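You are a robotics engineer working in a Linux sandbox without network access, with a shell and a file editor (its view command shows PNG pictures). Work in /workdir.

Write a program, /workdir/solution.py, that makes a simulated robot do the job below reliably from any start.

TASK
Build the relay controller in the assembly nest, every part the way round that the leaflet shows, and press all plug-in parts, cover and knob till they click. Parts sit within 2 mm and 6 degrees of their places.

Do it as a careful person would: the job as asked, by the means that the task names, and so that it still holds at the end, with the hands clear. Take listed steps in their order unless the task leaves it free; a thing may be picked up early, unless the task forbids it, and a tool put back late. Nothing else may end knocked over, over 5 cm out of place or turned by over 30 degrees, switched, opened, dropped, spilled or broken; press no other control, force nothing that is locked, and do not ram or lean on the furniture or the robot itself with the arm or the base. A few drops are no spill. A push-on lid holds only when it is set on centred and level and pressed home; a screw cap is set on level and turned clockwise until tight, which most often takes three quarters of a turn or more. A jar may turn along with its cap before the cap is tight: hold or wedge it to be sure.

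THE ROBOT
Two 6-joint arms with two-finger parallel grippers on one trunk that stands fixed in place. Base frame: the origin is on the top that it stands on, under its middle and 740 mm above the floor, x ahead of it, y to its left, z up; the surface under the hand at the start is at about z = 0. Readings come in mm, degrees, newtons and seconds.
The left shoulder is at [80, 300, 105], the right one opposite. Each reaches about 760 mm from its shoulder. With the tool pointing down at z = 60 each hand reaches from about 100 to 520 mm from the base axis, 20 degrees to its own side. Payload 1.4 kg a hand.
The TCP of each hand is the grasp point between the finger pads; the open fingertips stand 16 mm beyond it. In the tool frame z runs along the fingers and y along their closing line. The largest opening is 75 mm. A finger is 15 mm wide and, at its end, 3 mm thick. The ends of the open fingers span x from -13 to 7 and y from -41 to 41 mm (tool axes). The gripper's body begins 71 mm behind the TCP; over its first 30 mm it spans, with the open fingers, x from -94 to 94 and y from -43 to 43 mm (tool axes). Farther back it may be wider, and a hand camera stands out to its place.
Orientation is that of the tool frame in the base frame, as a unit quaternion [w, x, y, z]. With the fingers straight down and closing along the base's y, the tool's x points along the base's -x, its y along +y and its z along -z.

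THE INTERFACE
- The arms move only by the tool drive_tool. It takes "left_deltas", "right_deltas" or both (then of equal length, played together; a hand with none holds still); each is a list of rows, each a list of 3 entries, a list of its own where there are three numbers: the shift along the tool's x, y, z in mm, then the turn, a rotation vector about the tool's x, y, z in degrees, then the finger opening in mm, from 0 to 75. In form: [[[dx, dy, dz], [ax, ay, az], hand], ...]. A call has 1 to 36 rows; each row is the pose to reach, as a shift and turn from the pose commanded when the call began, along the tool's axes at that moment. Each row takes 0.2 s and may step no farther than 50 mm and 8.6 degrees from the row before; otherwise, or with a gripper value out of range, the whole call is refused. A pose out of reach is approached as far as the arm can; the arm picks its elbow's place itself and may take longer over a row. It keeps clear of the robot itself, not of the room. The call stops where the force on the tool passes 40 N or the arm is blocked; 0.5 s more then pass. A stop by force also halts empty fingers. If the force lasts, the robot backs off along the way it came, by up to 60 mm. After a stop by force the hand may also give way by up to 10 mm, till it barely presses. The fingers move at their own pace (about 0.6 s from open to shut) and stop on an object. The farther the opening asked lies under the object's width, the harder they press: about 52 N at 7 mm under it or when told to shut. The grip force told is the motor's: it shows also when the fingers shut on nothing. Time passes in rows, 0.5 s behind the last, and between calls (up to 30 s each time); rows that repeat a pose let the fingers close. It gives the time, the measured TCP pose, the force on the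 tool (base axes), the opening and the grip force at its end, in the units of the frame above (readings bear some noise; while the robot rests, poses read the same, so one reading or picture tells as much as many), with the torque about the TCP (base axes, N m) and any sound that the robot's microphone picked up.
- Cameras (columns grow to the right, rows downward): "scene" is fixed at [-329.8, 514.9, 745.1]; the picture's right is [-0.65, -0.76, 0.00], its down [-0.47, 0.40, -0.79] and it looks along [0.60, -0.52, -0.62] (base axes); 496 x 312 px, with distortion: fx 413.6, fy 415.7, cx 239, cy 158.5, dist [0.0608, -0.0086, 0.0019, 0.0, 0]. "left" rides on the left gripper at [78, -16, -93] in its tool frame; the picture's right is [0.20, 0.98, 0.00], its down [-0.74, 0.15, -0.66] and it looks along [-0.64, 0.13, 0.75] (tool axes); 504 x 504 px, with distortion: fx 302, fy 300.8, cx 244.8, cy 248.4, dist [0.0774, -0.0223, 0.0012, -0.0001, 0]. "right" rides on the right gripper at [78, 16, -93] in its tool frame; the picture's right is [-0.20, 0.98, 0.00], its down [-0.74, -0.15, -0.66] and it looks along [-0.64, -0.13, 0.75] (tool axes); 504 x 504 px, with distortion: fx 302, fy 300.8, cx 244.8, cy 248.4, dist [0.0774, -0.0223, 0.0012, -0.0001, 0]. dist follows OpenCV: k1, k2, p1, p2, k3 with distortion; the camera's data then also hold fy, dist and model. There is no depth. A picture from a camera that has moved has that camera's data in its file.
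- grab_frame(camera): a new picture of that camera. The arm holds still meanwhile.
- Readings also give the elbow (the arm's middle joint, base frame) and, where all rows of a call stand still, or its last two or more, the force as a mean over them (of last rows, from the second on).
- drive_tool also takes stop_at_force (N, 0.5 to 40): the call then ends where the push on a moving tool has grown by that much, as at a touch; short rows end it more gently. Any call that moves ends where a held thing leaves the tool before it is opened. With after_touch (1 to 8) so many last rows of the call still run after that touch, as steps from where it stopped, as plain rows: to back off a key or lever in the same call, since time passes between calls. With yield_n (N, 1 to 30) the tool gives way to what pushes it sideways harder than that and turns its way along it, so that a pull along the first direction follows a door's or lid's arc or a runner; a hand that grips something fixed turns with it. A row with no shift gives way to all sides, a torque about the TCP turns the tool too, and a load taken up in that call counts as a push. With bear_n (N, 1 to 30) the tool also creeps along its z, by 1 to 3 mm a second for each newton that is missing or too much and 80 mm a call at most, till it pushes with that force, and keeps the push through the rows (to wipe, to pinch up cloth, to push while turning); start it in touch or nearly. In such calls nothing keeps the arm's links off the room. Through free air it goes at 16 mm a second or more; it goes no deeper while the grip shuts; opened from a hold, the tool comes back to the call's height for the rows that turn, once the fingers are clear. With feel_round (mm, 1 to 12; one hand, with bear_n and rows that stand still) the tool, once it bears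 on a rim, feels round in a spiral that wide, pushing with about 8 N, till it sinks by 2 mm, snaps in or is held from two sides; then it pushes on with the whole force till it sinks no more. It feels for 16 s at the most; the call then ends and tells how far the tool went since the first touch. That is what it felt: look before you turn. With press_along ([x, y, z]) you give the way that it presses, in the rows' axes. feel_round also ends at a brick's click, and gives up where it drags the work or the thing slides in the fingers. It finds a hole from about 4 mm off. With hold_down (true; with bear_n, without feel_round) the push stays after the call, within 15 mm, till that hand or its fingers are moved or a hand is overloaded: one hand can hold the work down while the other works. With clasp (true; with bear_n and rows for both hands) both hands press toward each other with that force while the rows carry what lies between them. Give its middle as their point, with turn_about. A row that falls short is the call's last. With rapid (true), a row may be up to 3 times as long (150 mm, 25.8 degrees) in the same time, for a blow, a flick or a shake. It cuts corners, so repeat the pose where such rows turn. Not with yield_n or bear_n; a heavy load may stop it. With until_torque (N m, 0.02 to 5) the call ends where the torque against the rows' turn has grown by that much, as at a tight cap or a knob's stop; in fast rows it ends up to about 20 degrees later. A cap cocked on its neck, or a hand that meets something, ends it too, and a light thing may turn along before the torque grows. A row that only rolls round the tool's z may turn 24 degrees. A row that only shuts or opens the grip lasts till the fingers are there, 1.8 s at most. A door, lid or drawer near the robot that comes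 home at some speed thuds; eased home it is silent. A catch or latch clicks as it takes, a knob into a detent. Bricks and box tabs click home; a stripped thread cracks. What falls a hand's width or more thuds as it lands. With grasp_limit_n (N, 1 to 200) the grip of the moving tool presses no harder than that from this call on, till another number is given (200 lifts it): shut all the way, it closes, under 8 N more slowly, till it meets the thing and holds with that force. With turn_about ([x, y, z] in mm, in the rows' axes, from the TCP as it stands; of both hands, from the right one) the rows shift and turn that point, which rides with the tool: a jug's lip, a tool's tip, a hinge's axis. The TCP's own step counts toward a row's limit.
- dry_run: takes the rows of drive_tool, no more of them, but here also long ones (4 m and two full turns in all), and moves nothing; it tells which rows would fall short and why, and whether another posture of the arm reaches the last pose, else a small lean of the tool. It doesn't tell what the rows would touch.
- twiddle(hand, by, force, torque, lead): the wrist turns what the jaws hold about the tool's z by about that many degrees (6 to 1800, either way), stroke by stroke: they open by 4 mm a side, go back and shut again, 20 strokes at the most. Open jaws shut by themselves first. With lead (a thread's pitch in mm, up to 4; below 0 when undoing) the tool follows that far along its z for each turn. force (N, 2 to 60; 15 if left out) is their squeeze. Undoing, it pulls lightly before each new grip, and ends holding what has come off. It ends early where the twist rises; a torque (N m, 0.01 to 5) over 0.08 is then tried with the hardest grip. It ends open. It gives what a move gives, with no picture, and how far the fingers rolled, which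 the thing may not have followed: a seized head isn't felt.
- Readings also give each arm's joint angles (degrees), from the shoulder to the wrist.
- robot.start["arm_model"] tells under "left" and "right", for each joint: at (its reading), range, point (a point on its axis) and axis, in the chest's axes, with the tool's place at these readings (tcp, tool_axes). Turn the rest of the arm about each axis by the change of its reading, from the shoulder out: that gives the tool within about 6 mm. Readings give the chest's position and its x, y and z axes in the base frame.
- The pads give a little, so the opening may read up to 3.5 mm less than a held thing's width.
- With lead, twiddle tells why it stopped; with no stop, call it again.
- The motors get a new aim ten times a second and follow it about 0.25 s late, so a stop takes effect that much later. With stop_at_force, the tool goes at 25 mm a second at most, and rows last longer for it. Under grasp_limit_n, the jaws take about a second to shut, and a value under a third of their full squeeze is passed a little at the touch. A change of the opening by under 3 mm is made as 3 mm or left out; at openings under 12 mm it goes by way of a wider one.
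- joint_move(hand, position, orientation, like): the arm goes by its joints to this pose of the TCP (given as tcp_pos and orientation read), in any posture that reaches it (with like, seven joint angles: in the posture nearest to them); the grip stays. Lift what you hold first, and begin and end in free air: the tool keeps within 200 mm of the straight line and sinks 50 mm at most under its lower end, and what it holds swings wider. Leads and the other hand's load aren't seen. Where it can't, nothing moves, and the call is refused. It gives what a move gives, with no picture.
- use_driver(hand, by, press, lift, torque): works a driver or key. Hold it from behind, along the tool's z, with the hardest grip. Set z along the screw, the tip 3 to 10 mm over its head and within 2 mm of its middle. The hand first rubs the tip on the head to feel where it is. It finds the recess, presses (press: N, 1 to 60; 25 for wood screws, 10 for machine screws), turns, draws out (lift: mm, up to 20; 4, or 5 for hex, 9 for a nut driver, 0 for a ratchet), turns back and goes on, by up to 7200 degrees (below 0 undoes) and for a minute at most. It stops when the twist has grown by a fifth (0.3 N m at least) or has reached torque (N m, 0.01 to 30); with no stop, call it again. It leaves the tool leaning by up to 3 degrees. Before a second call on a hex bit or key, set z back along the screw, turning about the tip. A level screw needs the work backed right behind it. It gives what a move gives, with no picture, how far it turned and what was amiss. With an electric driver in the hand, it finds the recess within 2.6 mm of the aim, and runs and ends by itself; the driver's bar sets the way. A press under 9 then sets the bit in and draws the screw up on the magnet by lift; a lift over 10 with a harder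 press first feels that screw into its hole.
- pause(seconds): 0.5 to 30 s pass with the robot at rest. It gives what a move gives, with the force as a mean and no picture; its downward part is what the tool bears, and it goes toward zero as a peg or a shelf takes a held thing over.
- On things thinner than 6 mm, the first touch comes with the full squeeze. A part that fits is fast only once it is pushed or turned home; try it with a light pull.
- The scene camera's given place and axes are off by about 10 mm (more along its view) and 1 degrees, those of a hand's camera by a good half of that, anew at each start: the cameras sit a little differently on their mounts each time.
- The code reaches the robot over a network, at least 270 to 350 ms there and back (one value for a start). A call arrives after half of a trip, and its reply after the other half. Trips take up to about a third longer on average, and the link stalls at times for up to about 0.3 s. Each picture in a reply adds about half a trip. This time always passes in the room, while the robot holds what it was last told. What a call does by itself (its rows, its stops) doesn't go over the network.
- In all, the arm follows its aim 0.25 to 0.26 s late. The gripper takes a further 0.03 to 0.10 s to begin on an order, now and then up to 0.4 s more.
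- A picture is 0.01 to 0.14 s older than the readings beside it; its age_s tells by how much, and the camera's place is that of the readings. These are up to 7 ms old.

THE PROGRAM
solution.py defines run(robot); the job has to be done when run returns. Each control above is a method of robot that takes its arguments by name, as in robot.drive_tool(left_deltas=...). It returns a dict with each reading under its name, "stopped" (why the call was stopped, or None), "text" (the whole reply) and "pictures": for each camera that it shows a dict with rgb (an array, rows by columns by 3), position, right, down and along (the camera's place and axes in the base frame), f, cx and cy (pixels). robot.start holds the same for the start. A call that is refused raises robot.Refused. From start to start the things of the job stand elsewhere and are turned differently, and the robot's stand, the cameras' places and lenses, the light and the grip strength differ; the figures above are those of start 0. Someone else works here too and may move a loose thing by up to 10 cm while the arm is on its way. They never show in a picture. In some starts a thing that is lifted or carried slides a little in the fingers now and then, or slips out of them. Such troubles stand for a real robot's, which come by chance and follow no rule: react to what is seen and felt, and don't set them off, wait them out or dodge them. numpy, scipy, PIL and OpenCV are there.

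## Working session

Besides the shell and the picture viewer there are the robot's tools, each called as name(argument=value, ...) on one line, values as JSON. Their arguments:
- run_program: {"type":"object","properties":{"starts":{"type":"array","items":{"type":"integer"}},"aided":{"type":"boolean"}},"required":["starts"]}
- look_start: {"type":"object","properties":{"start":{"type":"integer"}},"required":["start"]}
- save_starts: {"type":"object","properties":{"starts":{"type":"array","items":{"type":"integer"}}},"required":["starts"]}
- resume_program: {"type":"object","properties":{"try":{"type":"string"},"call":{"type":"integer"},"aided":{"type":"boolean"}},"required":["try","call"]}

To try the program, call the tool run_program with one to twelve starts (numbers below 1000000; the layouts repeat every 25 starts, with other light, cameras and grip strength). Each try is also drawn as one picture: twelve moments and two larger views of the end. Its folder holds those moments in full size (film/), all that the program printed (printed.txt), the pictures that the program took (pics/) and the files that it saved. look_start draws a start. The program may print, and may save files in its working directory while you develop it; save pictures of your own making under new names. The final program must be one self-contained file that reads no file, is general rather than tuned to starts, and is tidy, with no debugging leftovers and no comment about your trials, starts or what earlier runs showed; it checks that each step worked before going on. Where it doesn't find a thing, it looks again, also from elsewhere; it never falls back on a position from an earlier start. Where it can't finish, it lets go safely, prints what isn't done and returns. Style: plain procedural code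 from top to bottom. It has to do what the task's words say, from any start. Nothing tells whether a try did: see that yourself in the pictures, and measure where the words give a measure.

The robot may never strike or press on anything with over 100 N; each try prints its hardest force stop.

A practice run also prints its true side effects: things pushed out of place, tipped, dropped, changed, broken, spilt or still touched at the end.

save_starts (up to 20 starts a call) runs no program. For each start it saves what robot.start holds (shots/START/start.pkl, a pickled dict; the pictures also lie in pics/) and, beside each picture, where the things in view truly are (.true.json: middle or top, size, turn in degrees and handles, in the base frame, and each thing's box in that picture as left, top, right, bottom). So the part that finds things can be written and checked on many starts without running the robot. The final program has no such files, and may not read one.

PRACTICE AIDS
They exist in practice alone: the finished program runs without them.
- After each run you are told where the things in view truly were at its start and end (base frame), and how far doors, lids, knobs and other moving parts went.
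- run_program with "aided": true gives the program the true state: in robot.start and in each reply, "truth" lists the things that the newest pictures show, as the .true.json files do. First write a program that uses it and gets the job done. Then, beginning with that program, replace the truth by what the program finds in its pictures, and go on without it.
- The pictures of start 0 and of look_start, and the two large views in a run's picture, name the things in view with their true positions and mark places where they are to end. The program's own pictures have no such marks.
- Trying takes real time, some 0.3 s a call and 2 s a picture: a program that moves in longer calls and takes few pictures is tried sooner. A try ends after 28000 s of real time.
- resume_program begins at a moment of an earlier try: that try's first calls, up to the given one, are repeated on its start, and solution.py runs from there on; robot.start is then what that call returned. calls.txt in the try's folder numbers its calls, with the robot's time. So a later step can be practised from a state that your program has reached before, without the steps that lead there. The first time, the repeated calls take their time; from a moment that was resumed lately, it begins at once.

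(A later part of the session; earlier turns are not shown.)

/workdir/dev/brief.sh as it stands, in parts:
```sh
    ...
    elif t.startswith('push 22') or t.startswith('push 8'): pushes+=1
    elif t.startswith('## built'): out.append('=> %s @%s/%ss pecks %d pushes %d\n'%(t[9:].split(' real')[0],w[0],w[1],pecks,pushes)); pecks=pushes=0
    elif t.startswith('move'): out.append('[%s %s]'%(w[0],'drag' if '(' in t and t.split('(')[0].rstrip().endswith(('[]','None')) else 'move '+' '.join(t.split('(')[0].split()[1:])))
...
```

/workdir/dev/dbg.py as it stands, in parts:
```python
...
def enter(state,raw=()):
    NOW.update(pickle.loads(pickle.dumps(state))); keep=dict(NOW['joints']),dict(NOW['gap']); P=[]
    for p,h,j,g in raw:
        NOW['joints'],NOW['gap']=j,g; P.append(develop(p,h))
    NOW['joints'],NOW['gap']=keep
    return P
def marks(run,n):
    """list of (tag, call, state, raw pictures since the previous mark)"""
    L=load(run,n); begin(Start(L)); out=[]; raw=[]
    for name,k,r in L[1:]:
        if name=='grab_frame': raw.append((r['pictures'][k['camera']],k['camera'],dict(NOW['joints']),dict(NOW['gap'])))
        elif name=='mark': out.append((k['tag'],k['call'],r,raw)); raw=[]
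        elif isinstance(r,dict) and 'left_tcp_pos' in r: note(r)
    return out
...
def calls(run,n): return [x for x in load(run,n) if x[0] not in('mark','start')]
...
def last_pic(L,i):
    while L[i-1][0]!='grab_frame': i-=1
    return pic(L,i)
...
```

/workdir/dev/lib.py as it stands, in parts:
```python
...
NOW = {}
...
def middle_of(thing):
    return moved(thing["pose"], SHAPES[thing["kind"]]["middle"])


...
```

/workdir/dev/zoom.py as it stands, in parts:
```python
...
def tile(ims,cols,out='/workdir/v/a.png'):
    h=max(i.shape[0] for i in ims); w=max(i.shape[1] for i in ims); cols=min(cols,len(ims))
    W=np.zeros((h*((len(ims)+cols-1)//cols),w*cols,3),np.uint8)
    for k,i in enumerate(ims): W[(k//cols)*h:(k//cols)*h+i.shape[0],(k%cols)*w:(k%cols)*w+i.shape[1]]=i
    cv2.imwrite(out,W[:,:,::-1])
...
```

run_program(starts=[700,701,704,705,706,710,711,712])

```text
start 700: the program ran to its end; ended at 1558 s after 881 calls; force stops 0; side effects: none; picture: runs/032_start700/film.png
truly, at the start (base frame, mm): dark grey housing base middle [164.0, 83.0, 7.0], turned 46.0 degrees; blue main board middle [350.0, 210.0, 13.0], turned -90.0 degrees; yellow plug-in relay middle [393.0, 7.0, 7.0], turned -144.0 degrees; teal plug-in relay middle [355.0, -190.0, 13.0], turned 0.0 degrees; yellow plug-in relay middle [411.0, -112.0, 7.0], turned 19.0 degrees; red fuse carrier middle [311.0, -173.0, 23.0], turned 170.0 degrees; green terminal plug middle [175.0, -241.0, 7.0], turned -100.0 degrees; orange terminal plug middle [461.0, -321.0, 7.0], turned 106.0 degrees; small display board middle [401.0, -479.0, 18.0], turned -52.0 degrees; pale grey housing cover middle [560.0, 268.0, 20.0], turned 42.0 degrees; black knob middle [128.0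, -157.0, 8.0], turned 67.0 degrees; foam kit tray middle [300.0, -340.0, 7.0], turned -90.0 degrees; controller leaflet middle [616.0, -87.0, 133.0], turned -89.0 degrees; finished goods bin middle [635.0, -570.0, 30.0], turned -90.0 degrees
truly, at the end (base frame, mm): dark grey housing base middle [305.0, -66.0, 15.0], turned -90.0 degrees; blue main board middle [305.0, -70.0, 27.0], turned -90.0 degrees; green terminal plug middle [306.0, 18.0, 38.0], turned -90.0 degrees; orange terminal plug middle [305.0, -158.0, 38.0], turned -90.0 degrees; pale grey housing cover middle [305.0, -70.0, 37.0], turned -90.0 degrees; black knob middle [293.0, -118.0, 64.0], turned -28.0 degrees; foam kit tray middle [300.0, -340.0, 7.0], turned -90.0 degrees
The relay controller is built.

start 701: the program ran to its end; ended at 1316 s after 713 calls; force stops 0; side effects: none; picture: runs/032_start701/film.png
truly, at the start (base frame, mm): dark grey housing base middle [185.0, 88.0, 7.0], turned 103.0 degrees; blue main board middle [415.0, 311.0, 13.0], turned -67.0 degrees; yellow plug-in relay middle [436.0, 4.0, 7.0], turned 46.0 degrees; teal plug-in relay middle [407.0, -114.0, 7.0], turned 126.0 degrees; yellow plug-in relay middle [173.0, -144.0, 7.0], turned 173.0 degrees; red fuse carrier middle [317.0, -268.0, 5.0], turned -72.0 degrees; green terminal plug middle [242.0, -269.0, 7.0], turned 77.0 degrees; orange terminal plug middle [491.0, -123.0, 7.0], turned 33.0 degrees; small display board middle [469.0, -204.0, 18.0], turned -98.0 degrees; pale grey housing cover middle [207.0, 366.0, 20.0], turned -95.0 degrees; black knob middle [400.0, 55.0, 8.0], turned -98.0 degrees; foam kit tray middle [300.0, -140.0, 7.0], turned -90.0 degrees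; controller leaflet middle [618.0, 150.0, 133.0], turned -89.0 degrees; finished goods bin middle [635.0, -370.0, 30.0], turned -90.0 degrees
truly, at the end (base frame, mm): dark grey housing base middle [305.0, 134.0, 15.0], turned -90.0 degrees; blue main board middle [305.0, 130.0, 27.0], turned -90.0 degrees; green terminal plug middle [305.0, 218.0, 38.0], turned -90.0 degrees; orange terminal plug middle [305.0, 42.0, 38.0], turned -90.0 degrees; pale grey housing cover middle [305.0, 130.0, 37.0], turned -90.0 degrees; black knob middle [293.0, 81.0, 64.0], turned 44.0 degrees; foam kit tray middle [300.0, -140.0, 7.0], turned -90.0 degrees
The relay controller is built.

start 704: the program ran to its end; ended at 1344 s after 693 calls; force stops 0; side effects: none; picture: runs/032_start704/film.png
truly, at the start (base frame, mm): dark grey housing base middle [262.0, 307.0, 7.0], turned -151.0 degrees; blue main board middle [650.0, 398.0, 13.0], turned 31.0 degrees; yellow plug-in relay middle [478.0, 70.0, 7.0], turned -149.0 degrees; teal plug-in relay middle [154.0, 111.0, 7.0], turned 127.0 degrees; yellow plug-in relay middle [346.0, -22.0, 7.0], turned 66.0 degrees; green terminal plug middle [258.0, 72.0, 7.0], turned -46.0 degrees; orange terminal plug middle [212.0, 138.0, 7.0], turned 153.0 degrees; small display board middle [255.0, -130.0, 18.0], turned 49.0 degrees; pale grey housing cover middle [614.0, 201.0, 20.0], turned -137.0 degrees; black knob middle [396.0, 67.0, 8.0], turned 161.0 degrees; finished goods bin middle [258.0, -428.0, 30.0], turned -135.0 degrees; foam kit tray middle [184.0, -28.0, 7.0], turned -135.0 degrees; controller leaflet middle [582.0, -45.0, 133.0], turned -135.0 degrees
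truly, at the end (base frame, mm): dark grey housing base middle [382.0, 162.0, 15.0], turned -135.0 degrees; blue main board middle [379.0, 159.0, 27.0], turned -135.0 degrees; green terminal plug middle [441.0, 221.0, 38.0], turned -135.0 degrees; orange terminal plug middle [316.0, 97.0, 38.0], turned -135.0 degrees; pale grey housing cover middle [378.0, 159.0, 37.0], turned -135.0 degrees; black knob middle [336.0, 134.0, 64.0], turned 61.0 degrees; finished goods bin middle [258.0, -428.0, 30.0], turned -135.0 degrees; foam kit tray middle [184.0, -28.0, 7.0], turned -135.0 degrees
The relay controller is built.

start 705: the program ran to its end; ended at 1383 s after 622 calls; force stops 0; side effects: none; picture: runs/032_start705/film.png
truly, at the start (base frame, mm): dark grey housing base middle [176.0, 234.0, 7.0], turned -97.0 degrees; blue main board middle [312.0, 523.0, 13.0], turned 93.0 degrees; yellow plug-in relay middle [416.0, -163.0, 7.0], turned -137.0 degrees; teal plug-in relay middle [248.0, 115.0, 11.0], turned 180.0 degrees; yellow plug-in relay middle [539.0, -121.0, 7.0], turned -6.0 degrees; red fuse carrier middle [306.0, 277.0, 13.0], turned 27.0 degrees; green terminal plug middle [397.0, 278.0, 7.0], turned 92.0 degrees; orange terminal plug middle [423.0, 42.0, 7.0], turned -3.0 degrees; small display board middle [171.0, 54.0, 18.0], turned 82.0 degrees; pale grey housing cover middle [518.0, 521.0, 20.0], turned -25.0 degrees; black knob middle [118.0, 51.0, 8.0], turned 75.0 degrees; controller leaflet middle [614.0, 168.0, 133.0], turned -92.0 degrees; finished goods bin middle [635.0, -270.0, 30.0], turned -90.0 degrees; foam kit tray middle [300.0, -40.0, 7.0], turned -90.0 degrees
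truly, at the end (base frame, mm): dark grey housing base middle [305.0, 234.0, 15.0], turned -90.0 degrees; blue main board middle [305.0, 230.0, 27.0], turned -90.0 degrees; yellow plug-in relay middle [112.0, 274.0, 7.0], turned 24.0 degrees; teal plug-in relay middle [305.0, 270.0, 31.0], turned -90.0 degrees; yellow plug-in relay middle [305.0, 289.0, 31.0], turned -89.0 degrees; red fuse carrier middle [333.0, -184.0, 5.0], turned -49.0 degrees; green terminal plug middle [397.0, 278.0, 7.0], turned 92.0 degrees; orange terminal plug middle [423.0, 42.0, 7.0], turned -3.0 degrees; small display board middle [171.0, 54.0, 18.0], turned 82.0 degrees; pale grey housing cover middle [518.0, 521.0, 20.0], turned -25.0 degrees; black knob middle [118.0, 51.0, 8.0], turned 75.0 degrees; foam kit tray middle [300.0, -40.0, 7.0], turned -90.0 degrees
Not built in: second yellow relay, fuse, display, cover, knob, orange plug, green plug

start 706: the program ran to its end; ended at 1459 s after 762 calls; force stops 0; side effects: none; picture: runs/032_start706/film.png
truly, at the start (base frame, mm): dark grey housing base middle [169.0, 72.0, 7.0], turned 62.0 degrees; blue main board middle [399.0, 302.0, 13.0], turned -175.0 degrees; yellow plug-in relay middle [541.0, -394.0, 7.0], turned 125.0 degrees; teal plug-in relay middle [479.0, -275.0, 7.0], turned -79.0 degrees; yellow plug-in relay middle [441.0, -105.0, 7.0], turned 23.0 degrees; red fuse carrier middle [396.0, -291.0, 5.0], turned 93.0 degrees; green terminal plug middle [117.0, -143.0, 7.0], turned 73.0 degrees; orange terminal plug middle [284.0, -529.0, 7.0], turned 99.0 degrees; small display board middle [412.0, -449.0, 18.0], turned 40.0 degrees; pale grey housing cover middle [386.0, 130.0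, 20.0], turned 6.0 degrees; black knob middle [364.0, -197.0, 8.0], turned 63.0 degrees; foam kit tray middle [300.0, -340.0, 7.0], turned -90.0 degrees; controller leaflet middle [622.0, -68.0, 133.0], turned -90.0 degrees; finished goods bin middle [635.0, -570.0, 30.0], turned -90.0 degrees
truly, at the end (base frame, mm): dark grey housing base middle [305.0, -65.0, 15.0], turned -90.0 degrees; blue main board middle [305.0, -70.0, 27.0], turned -90.0 degrees; green terminal plug middle [305.0, 18.0, 38.0], turned -91.0 degrees; orange terminal plug middle [305.0, -158.0, 38.0], turned -89.0 degrees; pale grey housing cover middle [305.0, -70.0, 37.0], turned -90.0 degrees; black knob middle [293.0, -118.0, 64.0], turned -122.0 degrees; foam kit tray middle [300.0, -340.0, 7.0], turned -90.0 degrees
The relay controller is built.

start 710: the program ran to its end; ended at 1736 s after 942 calls; force stops 0; side effects: none; picture: runs/032_start710/film.png
truly, at the start (base frame, mm): dark grey housing base middle [317.0, 247.0, 7.0], turned 64.0 degrees; blue main board middle [454.0, 461.0, 13.0], turned -15.0 degrees; yellow plug-in relay middle [410.0, 188.0, 15.0], turned 158.0 degrees; teal plug-in relay middle [394.0, 99.0, 12.0], turned -46.0 degrees; yellow plug-in relay middle [424.0, 15.0, 7.0], turned -9.0 degrees; red fuse carrier middle [199.0, 130.0, 5.0], turned 58.0 degrees; green terminal plug middle [482.0, 124.0, 7.0], turned 105.0 degrees; orange terminal plug middle [242.0, -248.0, 7.0], turned 72.0 degrees; small display board middle [381.0, -48.0, 18.0], turned 34.0 degrees; pale grey housing cover middle [622.0, 215.0, 20.0], turned -124.0 degrees; black knob middle [311.0, -157.0, 8.0], turned 44.0 degrees; finished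 goods bin middle [258.0, -428.0, 30.0], turned -135.0 degrees; foam kit tray middle [184.0, -28.0, 7.0], turned -135.0 degrees; controller leaflet middle [612.0, -36.0, 133.0], turned -134.0 degrees
truly, at the end (base frame, mm): dark grey housing base middle [382.0, 163.0, 15.0], turned -135.0 degrees; green terminal plug middle [441.0, 222.0, 38.0], turned -134.0 degrees; orange terminal plug middle [316.0, 97.0, 38.0], turned -135.0 degrees; pale grey housing cover middle [378.0, 159.0, 37.0], turned -135.0 degrees; black knob middle [336.0, 134.0, 64.0], turned 13.0 degrees; finished goods bin middle [258.0, -428.0, 30.0], turned -135.0 degrees; foam kit tray middle [184.0, -28.0, 7.0], turned -135.0 degrees
The relay controller is built.

start 711: the program ran to its end; ended at 1314 s after 682 calls; force stops 0; side effects: none; picture: runs/032_start711/film.png
truly, at the start (base frame, mm): dark grey housing base middle [166.0, 37.0, 7.0], turned -114.0 degrees; blue main board middle [288.0, 227.0, 13.0], turned -85.0 degrees; yellow plug-in relay middle [532.0, -452.0, 7.0], turned 25.0 degrees; teal plug-in relay middle [432.0, -484.0, 7.0], turned -96.0 degrees; yellow plug-in relay middle [398.0, -368.0, 7.0], turned -12.0 degrees; red fuse carrier middle [201.0, -197.0, 5.0], turned 126.0 degrees; green terminal plug middle [220.0, -122.0, 7.0], turned -43.0 degrees; orange terminal plug middle [98.0, -115.0, 7.0], turned -68.0 degrees; small display board middle [423.0, -269.0, 18.0], turned -145.0 degrees; pale grey housing cover middle [456.0, 218.0, 20.0], turned -92.0 degrees; black knob middle [417.0, -45.0, 8.0], turned -46.0 degrees; foam kit tray middle [300.0, -340.0, 7.0], turned -90.0 degrees; controller leaflet middle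 [609.0, -29.0, 133.0], turned -91.0 degrees; finished goods bin middle [635.0, -570.0, 30.0], turned -90.0 degrees
truly, at the end (base frame, mm): dark grey housing base middle [305.0, -65.0, 15.0], turned -90.0 degrees; blue main board middle [305.0, -70.0, 27.0], turned -90.0 degrees; green terminal plug middle [305.0, 18.0, 38.0], turned -91.0 degrees; orange terminal plug middle [305.0, -158.0, 38.0], turned -90.0 degrees; pale grey housing cover middle [305.0, -70.0, 37.0], turned -90.0 degrees; black knob middle [293.0, -118.0, 64.0], turned -139.0 degrees; foam kit tray middle [300.0, -340.0, 7.0], turned -90.0 degrees
The relay controller is built.

start 712: the program ran to its end; ended at 1375 s after 701 calls; force stops 0; side effects: none; picture: runs/032_start712/film.png
truly, at the start (base frame, mm): dark grey housing base middle [216.0, 305.0, 7.0], turned 96.0 degrees; blue main board middle [268.0, 552.0, 13.0], turned -66.0 degrees; yellow plug-in relay middle [142.0, -99.0, 7.0], turned 46.0 degrees; teal plug-in relay middle [334.0, 135.0, 24.0], turned 88.0 degrees; yellow plug-in relay middle [308.0, -227.0, 7.0], turned 137.0 degrees; red fuse carrier middle [450.0, -94.0, 5.0], turned 28.0 degrees; green terminal plug middle [115.0, 185.0, 7.0], turned 69.0 degrees; orange terminal plug middle [430.0, 257.0, 7.0], turned -170.0 degrees; small display board middle [81.0, 111.0, 18.0], turned 4.0 degrees; pale grey housing cover middle [540.0, 592.0, 20.0], turned 165.0 degrees; black knob middle [435.0, 125.0, 8.0], turned 143.0 degrees; controller leaflet middle [585.0, 232.0, 133.0], turned -89.0 degrees; finished goods bin middle [635.0, -270.0, 30.0], turned -90.0 degrees; foam kit tray middle [300.0, -40.0, 7.0], turned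 -90.0 degrees
truly, at the end (base frame, mm): dark grey housing base middle [305.0, 235.0, 15.0], turned -90.0 degrees; blue main board middle [305.0, 230.0, 27.0], turned -90.0 degrees; green terminal plug middle [304.0, 318.0, 38.0], turned -90.0 degrees; orange terminal plug middle [305.0, 142.0, 38.0], turned -90.0 degrees; pale grey housing cover middle [305.0, 230.0, 37.0], turned -90.0 degrees; black knob middle [293.0, 182.0, 64.0], turned -135.0 degrees; foam kit tray middle [300.0, -40.0, 7.0], turned -90.0 degrees; controller leaflet middle [585.0, 232.0, 133.0], turned -89.0 degrees
The relay controller is built.
```

```bash
cd /workdir; for s in 700 701 704 705 706 710 711 712; do echo "== $s"; grep -h "TROUBLE\|DROPPED\|STILL\|## built\|CAPPED\|Traceback" runs/032_start$s/dbg.txt | sed 's/ real.*//; s/## built/B/; s/TROUBLE/T/' | awk '{$1="";printf "%s;",$0}' | sed 's/T the [a-z ]* slipped out of the fingers;//g' | cut -c1-1100; echo; done
```

```text
== 700
 206 B base; 238 DROPPED board; 238  300 B board; 372 B yellow relay; 437 DROPPED teal relay; 437  545 B teal relay; 769 T the second yellow relay can't be found; 880 B second yellow relay; 1071 B fuse; 1103 DROPPED display; 1103  1147 B display; 1212 B cover; 1276 B knob; 1367 DROPPED orange plug; 1367  1431 B orange plug; 1546 B green plug;

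== 701
 93 B base; 168 B board; 237 DROPPED yellow relay; 237  386 B yellow relay; 515 B teal relay; 596 B second yellow relay; 654 DROPPED fuse; 654  690 T the fingers missed the fuse; 849 B fuse; 900 B display; 940 DROPPED cover; 940  992 B cover; 1053 B knob; 1122 B orange plug; 1186 DROPPED green plug; 1186  1305 B green plug;

== 704
 85 DROPPED base; 85  139 B base; 250 B board; 327 B yellow relay; 414 DROPPED teal relay; 414  580 B teal relay; 672 B second yellow relay; 784 B fuse; 827 DROPPED display; 827  907 B display; 975 B cover; 1011 DROPPED knob; 1011  1058 B knob; 1112 T the fingers missed the orange plug; 1210 B orange plug; 1332 B green plug;

== 705
 175 B base; 212 DROPPED board; 212  279 B board; 389 B yellow relay; 467 B teal relay; 529 DROPPED second yellow relay; 529  606 T there is no clear way for the right arm; 671 T the right arm doesn't get through; 713 T the right arm doesn't get through; 908 T the second yellow relay can't be found; 975 T the right arm doesn't get through; 1010 T the right arm doesn't get through; 1069 T the right arm doesn't get through; 1126 T the right arm doesn't get through; 1375 T the second yellow relay can't be found;

== 706
 147 DROPPED base; 147  205 B base; 301 B board; 418 B yellow relay; 476 DROPPED teal relay; 476  548 B teal relay; 624 B second yellow relay; 688 DROPPED fuse; 688  1013 B fuse; 1076 B display; 1142 B cover; 1185 DROPPED knob; 1185  1237 B knob; 1368 B orange plug; 1446 B green plug;

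== 710
 213 B base; 272 B board; 334 DROPPED yellow relay; 334  452 B yellow relay; 671 T the teal relay doesn't go in; 774 B teal relay; 928 B second yellow relay; 1046 DROPPED fuse; 1046  1230 B fuse; 1297 B display; 1384 B cover; 1425 DROPPED knob; 1425  1479 B knob; 1568 B orange plug; 1670 DROPPED green plug; 1670  1722 B green plug;

== 711
 70 T the right arm was stopped on its way: stopped in row 6 (right hand): the held thing left the tool; the commanded pose is now the measured one; 71  180 B base; 212 DROPPED board; 212  272 B board; 370 B yellow relay; 433 DROPPED teal relay; 433  571 B teal relay; 658 B second yellow relay; 758 B fuse; 795 DROPPED display; 795  839 B display; 929 B cover; 990 B knob; 1098 DROPPED orange plug; 1098  1219 B orange plug; 1302 B green plug;

== 712
 133 B base; 195 B board; 255 DROPPED yellow relay; 255  383 B yellow relay; 443 B teal relay; 547 B second yellow relay; 630 DROPPED fuse; 630  714 B fuse; 776 B display; 863 DROPPED cover; 863  958 B cover; 1014 B knob; 1133 B orange plug; 1235 DROPPED green plug; 1235  1362 B green plug;
```

```bash
cd /workdir; awk '$2>=525' runs/032_start705/dbg.txt | cut -c1-170 | grep -v "settled\|reg " | head -70; echo; awk '$2>=540 && $2<=830' runs/032_start700/dbg.txt | cut -c1-170 | grep -v "settled\|reg " | head -40
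```

```text
 287   529 DROPPED second yellow relay
 287   529 ## dropped second yellow relay real 874 cpu 57
 287   529 TROUBLE the second yellow relay slipped out of the fingers
 287   529 ## trouble second yellow relay real 874 cpu 57
 289   530    second yellow relay 1 left q 0.57 lead 44 [279.6 260.3  62.7] [ 0.21 -0.98 -0.  ]
 291   535    second yellow relay blank 0.33
 293   544    second yellow relay blank 0.23
 295   548    second yellow relay blank 0.40
 309   576    second yellow relay 1 left q 0.82 lead 5 [122.5 283.2   1.7] [-0.54  0.    0.84]
 311   586    second yellow relay 2 left q 0.83 lead 1 [104.  275.   29.9] [-0.56 -0.   -0.83]
 314   598    second yellow relay 3 left q 0.71 lead 48 [122.1 283.6   0.1] [-0.55  0.    0.83]
 314   598    flat True 0.45 [116.9 280.8  -0.6] [0. 0. 1.]
 314   598 carry second yellow relay None None
 314   598    hook 6 16
 314   598 move second yellow relay [] ('right', np.float64(42.00000000000001), array([ 53.62, -45.  ,   0.  ]))
 315   606 TROUBLE there is no clear way for the right arm
 315   606 ## trouble second yellow relay real 991 cpu 73
 319   614    second yellow relay 1 left q 0.82 lead 8 [123.7 283.7   0.1] [-0.57  0.    0.82]
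 321   622    second yellow relay 2 left q 0.83 lead 3 [104.5 274.8  29.1] [-0.57 -0.   -0.82]
 323   634    second yellow relay 3 left q 0.73 lead 3 [123.1 283.5   0.1] [-0.57  0.    0.82]
 325   645    second yellow relay 4 left q 0.75 lead 56 [122.8 283.6   0.1] [-0.56  0.    0.83]
 325   645    flat True 0.25 [114.5 280.8   0. ] [-0.01  0.    1.  ]
 325   645 carry second yellow relay None None
 325   645    hook 6 11
 325   645 move second yellow relay [] ('right', np.float64(50.00000000000001), array([ 65.78, -23.94,   0.  ]))
 327   661    short by 52
 332   671 TROUBLE the right arm doesn't get through
 332   671 ## trouble second yellow relay real 1081 cpu 91
 334   674    second yellow relay 1 left q 0.84 lead 0 [104.7 274.3  29.4] [-0.58 -0.01 -0.81]
 336   682    second yellow relay 2 left q 0.76 lead 6 [123.3 283.6  -0.4] [-0.58  0.    0.81]
 338   690    second yellow relay 3 left q 0.80 lead 56 [122.7 283.3   0. ] [-0.56  0.    0.83]
 338   690    flat True 0.24 [112.1 277.2   6. ] [-0.  0.  1.]
 338   690 carry second yellow relay None None
 338   690    hook 6 11
 338   690 move second yellow relay [] ('right', np.float64(42.00000000000001), array([ 65.78, -23.94,   0.  ]))
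 340   704    short by 48
 345   713 TROUBLE the right arm doesn't get through
 345   713 ## trouble second yellow relay real 1140 cpu 102
 347   716    second yellow relay 1 left q 0.52 lead 6 [115.6 260.3  -6.4] [ 0.97 -0.24  0.03]
 349   725    second yellow relay blank 0.00
 351   729    second yellow relay blank 0.00
 353   734    second yellow relay blank 0.00
 401   819    second yellow relay 1 left q 0.47 lead 22 [354.9 895.5  11.9] [0.39 0.81 0.45]
 403   828    second yellow relay 1 left q 0.44 lead 1 [354.8 895.1  12.3] [0.47 0.79 0.4 ]
 405   831    second yellow relay blank 0.32
 407   833    second yellow relay blank 0.38
 409   836    second yellow relay blank 0.30
 445   908 TROUBLE the second yellow relay can't be found
 445   908 ## trouble second yellow relay real 1415 cpu 132
 451   924    second yellow relay 1 left q 0.43 lead 2 [ 97.2 278.   -8. ] [-0.95 -0.12  0.27]
 453   932    second yellow relay 2 left q 0.80 lead 7 [103.5 273.7  28.3] [-0.66 -0.   -0.75]
 455   943    second yellow relay 3 left q 0.71 lead 16 [125.4 283.4   0.9] [-0.67  0.01  0.74]
 457   952    second yellow relay 4 left q 0.73 lead 32 [125.2 283.3   1.1] [-0.67  0.01  0.74]
 457   952    flat True 0.43 [116.2 279.4  -2.3] [0. 0. 1.]
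 457   952 carry second yellow relay None None
 457   952    hook 6 16
 457   952 move second yellow relay [] ('right', np.float64(50.00000000000001), array([ 53.62, -45.  ,   0.  ]))
 459   966    short by 90
 463   975 TROUBLE the right arm doesn't get through
 463   975 ## trouble second yellow relay real 1486 cpu 148
 465   978    second yellow relay 1 left q 0.82 lead 3 [102.4 272.4  26.5] [-0.72 -0.02 -0.7 ]
 467   988    second yellow relay 2 left q 0.82 lead 30 [102.7 272.4  26.7] [-0.71 -0.01 -0.7 ]
 467   988    flat False 0.49 [ 97.8 270.   13.1] [-1.  0.  0.]
 467   988 carry second yellow relay None None
 467   988    hook 6 0
 467   988 move second yellow relay [] ('right', np.float64(29.999999999999993), array([ 53.62, -45.  ,   0.  ]))
 469  1000    short by 27
 474  1010 TROUBLE the right arm doesn't get through
 474  1010 ## trouble second yellow relay real 1518 cpu 154
 476  1013    second yellow relay 1 left q 0.57 lead 2 [104.7 291.8  -0.7] [ 0.99  0.09 -0.1 ]

 335   541       heard snap
 335   541    push 22
 336   542 ## final teal relay real 1004 cpu 58
 338   545 ## built teal relay real 1007 cpu 58
 370   623    short by 9
 453   769 TROUBLE the second yellow relay can't be found
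 453   769 ## trouble second yellow relay real 1302 cpu 82
 457   777    second yellow relay 1 left q 0.83 lead 67 [369.8   2.8   6.6] [ 1.    0.01 -0.02]
 459   784    second yellow relay 2 left q 0.81 lead 108 [370.5   3.4   6.7] [ 1.    0.01 -0.01]
 459   784    flat True 0.81 [370.5   3.4   6.5] [ 1.  0. -0.]
 459   784 carry second yellow relay ('left', 15) 34
 459   784 ## plan second yellow relay real 1323 cpu 88
 462   796    sight q 0.85 [131]
 462   796    hover [-3.  -0.4  2.7  0.3 -0.6  0.4]
 466   801    closed [ 1.3  0.2 -1.  -0.1  0.2 -0.1] 27.9 29.0
 468   803    held q 0.85 [0.85] [ 1.1  0.7 -0.3 -0.3 -0.5  0.2] 2
 468   803 carry second yellow relay ('left', 0) 33
 470   812    held q 0.81 [0.81] [ 0.6 -0.2 -1.2 -0.1 -0.6  0. ] 2
 472   816    sight q 0.87 [97]
 472   816    hover [ 3.5  1.3  0.2 -0.5  0.4 -0. ]
 477   822    closed [-0.   0.3  1.3 -0.2 -0.1 -0.1] 28.2 29.0
 480   825    held q 0.85 [0.85] [-0.2 -0.8 -0.2  0.3 -0.1 -0.3] 2
 480   825 carry second yellow relay ('right', 0) None
 480   825 ## held second yellow relay real 1375 cpu 88
```

```bash
cd /workdir; awk '$2>=500 && $2<=780' runs/032_start710/dbg.txt | cut -c1-190 | grep -v "settled" | head -150
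```

```text
 272   512    reg l.nest 735/831 l.base 148/184 l.board 369/501 l.teal  88/107 r.nest 196/254 r.base 133/171 r.board 145/204 r.teal  28/36 [ 1.  -0.3 -0.1] [-0.2  2.6  1.6] [ 0.1 -0.   0. ] 
 272   512    watch [ 2.1 -0.9 16.4  0.1  0.6 -0.3]
 276   516    reg l.nest 759/854 l.base 137/168 l.board 335/454 l.teal  82/101 r.nest 198/259 r.base 126/165 r.board 152/213 r.teal  26/35 [-1.5 -0.9 -0.3] [ 0.  -0.1  0. ] [0.1 0.  0. ] [-0
 276   516    watch [-1.2 -0.  16.2 -0.1  0.3  0.7]
 282   524 aim [0. 0.]
 282   524 ## lined teal relay real 859 cpu 59
 285   526    reg l.nest 696/784 l.base 148/177 l.board 320/452 l.teal  77/94 r.nest 202/264 r.base 128/168 r.board 114/173 r.teal  19/32 [1.2 0.8 0.5] [ 0.  -0.1  0. ] [-0.  0.  0.] [-0. -0
 285   526    watch [-1.2  2.7  5.3  0.   2.1 -0.4]
 286   531    push 22
 289   532    reg l.nest 699/788 l.base 143/179 l.board 359/487 l.teal  81/97 r.nest 203/263 r.base 126/167 r.board 124/185 r.teal  17/28 [-0.1 -0.3 -0.3] [ 0.1 -0.1 -0. ] [-0.2  0.   0. ] [
 289   532    watch [-2.3  2.2  5.3 -0.5  3.9 -1.3]
 292   535    reg l.nest 726/826 l.base 138/171 l.board 375/487 l.teal  78/94 r.nest 191/252 r.base 128/160 r.board 127/172 r.teal  21/33 [ 0.1  0.1 -0.1] [-0.1  0.   0. ] [-0.1 -0.4  0. ] [
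 292   535    watch [-3.   0.2  7.5 -1.3  4.8 -1.4]
 296   541 aim [ 0.47 -1.07]
 296   541 ## lined teal relay real 918 cpu 60
 299   542    reg l.nest 718/808 l.base 141/173 l.board 400/507 l.teal  99/118 r.nest 196/259 r.base 128/157 r.board 118/174 r.teal  27/37 [-0.6 -0.3  0.6] [ 0.1 -0.2  0.1] [-0.2  0.5  0. ] 
 299   542    watch [-0.5 -1.8  5.8  0.6  1.1 -0.1]
 300   548    push 22
 303   549    reg l.nest 692/781 l.base 122/153 l.board 381/494 l.teal  77/93 r.nest 195/255 r.base 124/151 r.board 116/173 r.teal  24/32 [-0.2 -0.1 -0.5] [-0. -0.  0.] [-0.1  0.1  0. ] [-0.
 303   549    watch [-0.7 -1.9  5.7  0.5  2.2 -0.5]
 306   551    reg l.nest 700/791 l.base 125/153 l.board 383/484 l.teal  72/102 r.nest 194/256 r.base 131/162 r.board 123/179 r.teal  23/33 [ 0.7 -0.1 -0.1] [-0. -0.  0.] [-0.  0.  0.] [0. 0.
 306   551    watch [-0.6 -3.3  8.7 -0.1  2.4 -0.7]
 307   554 aim [ 0.61 -0.55]
 307   554 ## lined teal relay real 969 cpu 62
 310   556    reg l.nest 704/795 l.base 146/179 l.board 370/468 l.teal  90/107 r.nest 195/254 r.base 128/162 r.board 113/169 r.teal  26/39 [-0.2  0.2  0.4] [-0. -0.  0.] [-0.  0.  0.] [ 0. -
 310   556    watch [ 0.3 -0.5  5.4  0.   0.3  0.2]
 311   561    push 22
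 314   562    reg l.nest 689/778 l.base 139/168 l.board 347/453 l.teal  93/112 r.nest 196/258 r.base 126/160 r.board 112/166 r.teal  26/36 [ 0.3  0.2 -0.4] [ 0. -0. -0.] [-0.   0.1  0. ] [-0
 314   562    watch [-0.4 -0.7  5.4 -0.1  2.  -0.1]
 317   565    reg l.nest 695/784 l.base 142/174 l.board 355/456 l.teal  95/120 r.nest 198/259 r.base 126/158 r.board 129/179 r.teal  27/38 [ 0.5  0.1 -0.2] [-0.   0.1  0.1] [-0. -0.  0.] [-0
 317   565    watch [-1.8 -1.3  9.4 -0.3  4.8 -0.1]
 319   568 aim [ 0.54 -0.08]
 319   568 ## lined teal relay real 1027 cpu 63
 322   570    reg l.nest 653/739 l.base 152/181 l.board 345/436 l.teal  75/91 r.nest 197/259 r.base 131/161 r.board 127/180 r.teal  29/41 [-0.9 -0.3  0.5] [ 0.1 -0.1 -0. ] [-0.   0.1  0. ] [
 322   570    watch [-0.6  1.4  5.6  0.4 -0.5 -0.3]
 323   575    push 22
 326   576    reg l.nest 671/758 l.base 146/181 l.board 331/439 l.teal  77/93 r.nest 198/260 r.base 129/160 r.board 121/164 r.teal  28/40 [ 0.5  0.5 -0.3] [ 0.  -0.1 -0. ] [-0.   0.1  0. ] [
 326   576    watch [-0.4  1.4  5.8  0.1 -0.6 -1. ]
 329   579    reg l.nest 692/782 l.base 147/179 l.board 330/428 l.teal  77/94 r.nest 196/260 r.base 125/155 r.board 133/176 r.teal  23/35 [ 0.1 -0.2 -0.4] [ 0.  -0.  -0.1] [-0.  0.  0.] [ 0.
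 329   579    watch [ 0.3 -0.2  7.5 -0.3 -1.3 -1. ]
 330   582 aim [ 0.66 -0.63]
 330   582 ## lined teal relay real 1080 cpu 64
 333   584    reg l.nest 661/746 l.base 121/150 l.board 358/460 l.teal  66/80 r.nest 195/257 r.base 127/159 r.board 118/172 r.teal  24/36 [-0.3  0.   0.8] [-0.  -0.1  0.1] [-0.  0.  0.] [0. 
 333   584    watch [-0.1 -0.9  5.3  0.3 -0.3  0.3]
 334   589    push 22
 337   590    reg l.nest 658/743 l.base 124/153 l.board 391/498 l.teal  77/93 r.nest 197/260 r.base 128/164 r.board 120/170 r.teal  25/35 [ 0.4 -0.  -0.4] [ 0.  -0.  -0.1] [-0. -0.  0.] [-0.
 337   590    watch [-0.8 -1.2  5.5  0.1  0.5 -0.2]
 341   598    reg l.nest 657/744 l.base 121/147 l.board 381/484 l.teal  81/98 r.nest 420/561 r.base 137/177 r.board 109/146 r.teal  30/43 [ 0.   0.1 -0.3] [ 2.4 -1.5 -0.9] [-0.   0.2  0. ] [
 341   598    watch [-0.4 -2.2  7.9 -0.1  0.3  0.2]
 342   600 aim [ 0.67 -0.48]
 342   600 ## lined teal relay real 1143 cpu 66
 345   602    reg l.nest 647/733 l.base 121/150 l.board 353/446 l.teal  97/114 r.nest 419/562 r.base 135/176 r.board 113/164 r.teal  28/39 [-0.3 -0.3  0.6] [0. 0. 0.] [0.  0.1 0. ] [-0.  -0.
 345   602    watch [ 0.5 -0.6  5.3  0.1 -0.2  0.1]
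 346   608    push 22
 349   609    reg l.nest 654/739 l.base 116/149 l.board 355/460 l.teal  90/109 r.nest 422/564 r.base 137/179 r.board 108/154 r.teal  26/37 [ 0.1  0.3 -0.2] [0.  0.  0.1] [0.  0.1 0. ] [-0.  
 349   609    watch [-0.  -0.9  5.2 -0.4  1.6 -0.4]
 352   612    reg l.nest 660/746 l.base 123/151 l.board 363/465 l.teal  85/106 r.nest 422/561 r.base 140/186 r.board 114/154 r.teal  29/41 [-0.3 -0.2 -0.2] [ 0.   0.1 -0. ] [0. 0. 0.] [-0.  
 352   612    watch [ 0.5 -1.3  8.3 -0.5  1.1 -0.4]
 353   614 aim [ 0.61 -0.06]
 353   614 ## lined teal relay real 1198 cpu 68
 356   616    reg l.nest 655/741 l.base 124/153 l.board 339/449 l.teal  86/104 r.nest 418/561 r.base 144/182 r.board 119/169 r.teal  25/36 [0.7 0.3 0.7] [-0.  0. -0.] [0. 0. 0.] [-0. -0.  0.
 356   616    watch [0.2 2.4 5.6 0.1 0.9 0.1]
 357   621    push 22
 360   622    reg l.nest 651/736 l.base 126/155 l.board 346/458 l.teal  81/101 r.nest 419/561 r.base 146/182 r.board 125/173 r.teal  28/39 [-0.3 -0.1 -0.5] [-0.  -0.1 -0.2] [-0.  0.  0.] [-0
 360   622    watch [ 0.5  2.3  5.7  0.2  1.2 -0.7]
 363   625    reg l.nest 656/739 l.base 123/155 l.board 344/455 l.teal  84/105 r.nest 423/562 r.base 144/183 r.board 120/162 r.teal  27/38 [-0.7 -0.4 -0.1] [-0.   0.  -0.1] [ 0. -0.  0.] [ 0
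 363   625    watch [ 0.9  1.7  8.4 -0.   0.5 -0.6]
 366   630 aim [ 0.23 -0.65]
 366   630 ## lined teal relay real 1253 cpu 69
 369   632    reg l.nest 659/746 l.base 119/148 l.board 361/461 l.teal  76/90 r.nest 428/567 r.base 141/181 r.board 108/157 r.teal  28/44 [0.6 0.3 0.5] [-0.   0.1  0. ] [ 0. -0.  0.] [-0. -0
 369   632    watch [-0.3 -0.1  5.1  0.1 -0.3 -0.3]
 370   637    push 22
 373   638    reg l.nest 665/753 l.base 119/150 l.board 360/466 l.teal  76/92 r.nest 430/573 r.base 138/178 r.board 111/158 r.teal  28/39 [-0.2  0.  -0.3] [-0.  0. -0.] [-0.  0.  0.] [-0.  0
 373   638    watch [-0.5 -0.1  5.2 -0.   0.7 -0.5]
 376   641    reg l.nest 669/755 l.base 117/147 l.board 369/471 l.teal  76/106 r.nest 431/573 r.base 137/181 r.board 115/158 r.teal  28/40 [ 0.1 -0.1 -0.2] [-0.  0.  0.] [0. 0. 0.] [-0. -0. 
 376   641    watch [-0.1 -1.   8.7 -0.5  0.3 -0.2]
 377   644 aim [ 0.58 -0.28]
 377   644 ## lined teal relay real 1303 cpu 71
 380   646    reg l.nest 677/768 l.base 121/175 l.board 382/477 l.teal  88/107 r.nest 430/573 r.base 136/180 r.board 109/153 r.teal  29/40 [0.1 0.2 0.5] [0. 0. 0.] [-0. -0.  0.] [ 0. -0.  0.
 380   646    watch [-0.2 -1.   5.1  0.2  2.1 -0. ]
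 381   651    push 22
 384   652    reg l.nest 669/759 l.base 116/164 l.board 386/490 l.teal  94/114 r.nest 431/574 r.base 136/182 r.board 110/153 r.teal  28/40 [-0.1  0.  -0.1] [-0.   0.  -0.1] [-0. -0.  0.] [-0
 384   652    watch [-0.8 -0.9  5.2  0.2  3.7 -0.5]
 387   655    reg l.nest 666/752 l.base 119/163 l.board 338/440 l.teal  76/96 r.nest 431/573 r.base 136/183 r.board 117/159 r.teal  31/43 [-0.4 -0.3 -0.4] [-0.  0. -0.] [ 0. -0.  0.] [-0. -0
 387   655    watch [ 0.  -1.3  8.8  0.2  2.6 -0.5]
 389   658 aim [0.6  0.19]
 389   658 ## lined teal relay real 1355 cpu 72
 392   660    reg l.nest 652/737 l.base 124/156 l.board 319/429 l.teal  80/97 r.nest 429/572 r.base 137/178 r.board 122/169 r.teal  27/38 [0.6 0.3 0.8] [-0.  0.  0.] [ 0. -0.  0.] [-0.  0.  
 392   660    watch [ 0.9  2.1  5.5 -0.3  0.  -0.5]
 393   665    push 22
 396   666    reg l.nest 654/738 l.base 128/157 l.board 347/465 l.teal  92/110 r.nest 424/568 r.base 137/177 r.board 125/170 r.teal  26/38 [-0.2 -0.3 -0.6] [ 0.   0.  -0.1] [-0.  0.  0.] [0.
 396   666    watch [-0.2  2.   5.4 -0.2  2.3 -0.6]
 398   671 TROUBLE the teal relay doesn't go in
 398   671 ## trouble teal relay real 1395 cpu 73
 400   673 move teal relay ('left', 0, array([300.29, -76.46,   0.  ])) False
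 403   686    held q 0.68 [0.68] [-0.7 -1.5  0.  -0.2  0.1  0.4] 2
 408   694    teal relay 1 left q 0.82 lead 23 [304.  -72.6   5.4] [ 1.   -0.    0.03]
 410   699    teal relay 2 left q 0.81 lead 67 [302.5 -73.    6.7] [1.   0.01 0.02]
 410   699    flat True 0.82 [302.5 -73.    7.2] [1. 0. 0.]
 410   699 carry teal relay ('right', 24) 29
 410   699 ## plan teal relay real 1446 cpu 78
 413   710    sight q 0.85 [141]
 413   710    hover [-2.7 -0.7 -0.8 -0.  -0.2 -0.5]
 420   720    closed [-0.3  1.3 -0.7 -0.1  0.1  0.1] 27.8 29.0
 422   721    held q 0.82 [0.82] [ 1.1  0.5 -0.3  0.5 -0.  -0.9] 2
 422   721 carry teal relay ('right', 0) 32
 424   728    held q 0.82 [0.82] [ 1.1 -1.2 -1.1 -0.3 -0.1 -0.5] 2
 426   732    sight q 0.83 [89]
 426   732    hover [ 5.8 -2.3 -0.2  0.4  0.2  0.5]
 431   740    closed [-0.9  1.1 -1.1 -0.2 -0.1 -0.1] 28.0 29.0
 434   742    held q 0.83 [0.83] [-2.1  0.4  0.7 -0.2  0.   0.5] 2
 434   742 carry teal relay ('left', 0) None
 434   742 ## held teal relay real 1494 cpu 79
 439   758    reg l.nest 443/497 l.base 126/145 l.board 274/472 l.teal  62/76 r.nest 152/185 r.base 113/135 r.board 144/199 r.teal  32/43 [ 0.4 -0.1  0.1] [1.3 2.2 1.8] [0.  0.1 0. ] [ 0. -0
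 439   758    watch [-1.   2.2 15.4 -0.   0.2 -0.1]
 442   761    reg l.nest 443/498 l.base 124/142 l.board 281/473 l.teal  73/95 r.nest 152/186 r.base 131/155 r.board 152/205 r.teal  37/49 [-0.1 -0.1 -0.1] [ 0. -0.  0.] [-0.  0.  0.] [ 0. -0
 442   761    watch [-0.7  1.6 14.9 -0.1  0.  -0. ]
 443   764 aim [0. 0.]
 443   764 ## lined teal relay real 1525 cpu 80
 446   765    reg l.nest 421/471 l.base 123/143 l.board 256/443 l.teal  79/107 r.nest 147/181 r.base 81/100 r.board 101/148 r.teal  27/43 [-0.2 -0.4  0.1] [-0.   0.   0.1] [ 0.1 -0.2  0. ] [
 446   765    watch [-0.5  0.   5.1  0.2  0.3  0.3]
 447   770       heard snap
 447   770    push 22
 448   772 ## final teal relay real 1542 cpu 81
 450   774 ## built teal relay real 1544 cpu 81
```

```bash
cd /workdir/dev; python - <<'E'
from dbg import *
L=calls(32,705)
tile([last_pic(L,i) for i in (289,309,311,314,467,len(L))],3)
M=marks(32,700)
for t,c,st,raw in M:
    if t in('survey','built teal relay','trouble second yellow relay','built yellow relay'):
        enter(st); print(t,c,{k:middle_of(v).round(0).tolist() for k,v in NOW['things'].items() if not v['built']},[(n,m.round()) for n,m in NOW['misses']])
E
awk '$2>=1010' ../runs/032_start705/dbg.txt | cut -c1-170 | grep -v "settled\|reg " | head -50
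```

```text
survey 20 {'nest': [294.0, -67.0, 4.0], 'tray': [291.0, -337.0, 7.0], 'board': [338.0, 212.0, 5.0], 'cover': [547.0, 272.0, 19.0], 'base': [155.0, 89.0, 5.0], 'leaflet': [580.0, -83.0, 134.0], 'bin': [625.0, -557.0, 32.0], 'yellow relay': [397.0, -110.0, 6.0], 'teal relay': [345.0, -188.0, 10.0], 'second yellow relay': [384.0, 12.0, 6.0], 'fuse': [301.0, -170.0, 28.0], 'orange plug': [450.0, -317.0, 7.0], 'green plug': [165.0, -241.0, 7.0], 'second bin': [629.0, 767.0, 23.0], 'display': [390.0, -474.0, 10.0], 'knob': [117.0, -156.0, 7.0]} []
built yellow relay 243 {'nest': [294.0, -66.0, 4.0], 'tray': [291.0, -337.0, 7.0], 'cover': [547.0, 273.0, 19.0], 'leaflet': [580.0, -83.0, 134.0], 'bin': [625.0, -557.0, 32.0], 'teal relay': [176.0, -46.0, 6.0], 'second yellow relay': [384.0, 12.0, 6.0], 'fuse': [419.0, -31.0, 16.0], 'orange plug': [450.0, -317.0, 7.0], 'green plug': [165.0, -241.0, 7.0], 'second bin': [629.0, 767.0, 23.0], 'display': [394.0, -464.0, 8.0], 'knob': [117.0, -156.0, 7.0]} []
built teal relay 338 {'nest': [294.0, -67.0, 4.0], 'tray': [291.0, -337.0, 7.0], 'cover': [547.0, 273.0, 19.0], 'leaflet': [580.0, -83.0, 134.0], 'bin': [625.0, -557.0, 32.0], 'second yellow relay': [384.0, 12.0, 6.0], 'fuse': [419.0, -31.0, 16.0], 'orange plug': [450.0, -317.0, 7.0], 'green plug': [165.0, -241.0, 7.0], 'second bin': [629.0, 767.0, 23.0], 'display': [394.0, -464.0, 8.0], 'knob': [117.0, -156.0, 7.0]} []
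trouble second yellow relay 453 {'nest': [294.0, -67.0, 4.0], 'tray': [291.0, -337.0, 7.0], 'cover': [547.0, 273.0, 19.0], 'leaflet': [580.0, -83.0, 134.0], 'bin': [625.0, -557.0, 32.0], 'fuse': [419.0, -31.0, 16.0], 'orange plug': [450.0, -317.0, 7.0], 'green plug': [165.0, -241.0, 7.0], 'second bin': [629.0, 767.0, 23.0], 'display': [394.0, -464.0, 8.0], 'knob': [117.0, -156.0, 7.0]} []
 474  1010 TROUBLE the right arm doesn't get through
 474  1010 ## trouble second yellow relay real 1518 cpu 154
 476  1013    second yellow relay 1 left q 0.57 lead 2 [104.7 291.8  -0.7] [ 0.99  0.09 -0.1 ]
 479  1024    second yellow relay 2 right q 0.70 lead 24 [126.5 282.4   1. ] [-0.74  0.02  0.67]
 481  1029    second yellow relay 3 right q 0.69 lead 1 [101.3 271.8  26.7] [-0.73  0.01 -0.68]
 484  1043    second yellow relay 4 left q 0.68 lead 55 [126.1 282.3   1.8] [-0.74  0.    0.67]
 484  1043    flat True 0.09 [127.5 270.8   4.8] [-1. -0. -0.]
 484  1043 carry second yellow relay None None
 484  1043    hook 6 0
 484  1043 move second yellow relay [] ('right', np.float64(29.999999999999993), array([ 53.62, -45.  ,   0.  ]))
 486  1059    short by 30
 491  1069 TROUBLE the right arm doesn't get through
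 491  1069 ## trouble second yellow relay real 1578 cpu 170
 495  1076    second yellow relay 1 left q 0.80 lead 8 [102.1 271.6  26.3] [-0.75 -0.02 -0.66]
 497  1084    second yellow relay 2 left q 0.82 lead 18 [102.1 271.5  25.7] [-0.74 -0.01 -0.67]
 499  1091    second yellow relay 3 left q 0.79 lead 4 [102.8 272.   27. ] [ 0.72  0.01 -0.69]
 501  1104    second yellow relay 4 left q 0.83 lead 45 [102.5 271.5  25.9] [-0.75 -0.01 -0.66]
 501  1104    flat False 0.20 [ 85.1 279.7   6.3] [-1.  0. -0.]
 501  1104 carry second yellow relay None None
 501  1104    hook 6 0
 501  1104 move second yellow relay [] ('right', np.float64(42.0), array([70.,  0.,  0.]))
 503  1117    short by 25
 508  1126 TROUBLE the right arm doesn't get through
 508  1126 ## trouble second yellow relay real 1647 cpu 184
 510  1129    second yellow relay 1 left q 0.82 lead 4 [102.  271.1  22.4] [-0.8 -0.  -0.6]
 512  1139    second yellow relay 2 left q 0.83 lead 2 [102.6 270.4  24.3] [-0.8  -0.   -0.61]
 514  1146    second yellow relay 3 left q 0.82 lead 5 [102.6 270.3  23.9] [ 0.79  0.01 -0.61]
 516  1152    second yellow relay 4 left q 0.82 lead 8 [102.6 270.3  23.9] [ 0.79  0.01 -0.61]
 518  1159    second yellow relay 5 left q 0.83 lead 16 [102.9 270.2  24.2] [ 0.79  0.01 -0.61]
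 520  1167    second yellow relay 6 left q 0.83 lead 29 [102.8 270.2  24.1] [-0.79 -0.02 -0.61]
 542  1218    second yellow relay blank 0.33
 544  1222    second yellow relay 1 left q 0.53 lead 26 [311.1 907.   31.7] [-0.2  -0.01 -0.98]
 546  1226    second yellow relay blank 0.23
 548  1236    second yellow relay blank 0.33
 620  1375 TROUBLE the second yellow relay can't be found
 620  1375 ## trouble second yellow relay real 1930 cpu 234
 622  1383 ## end real 1936 cpu 234
```

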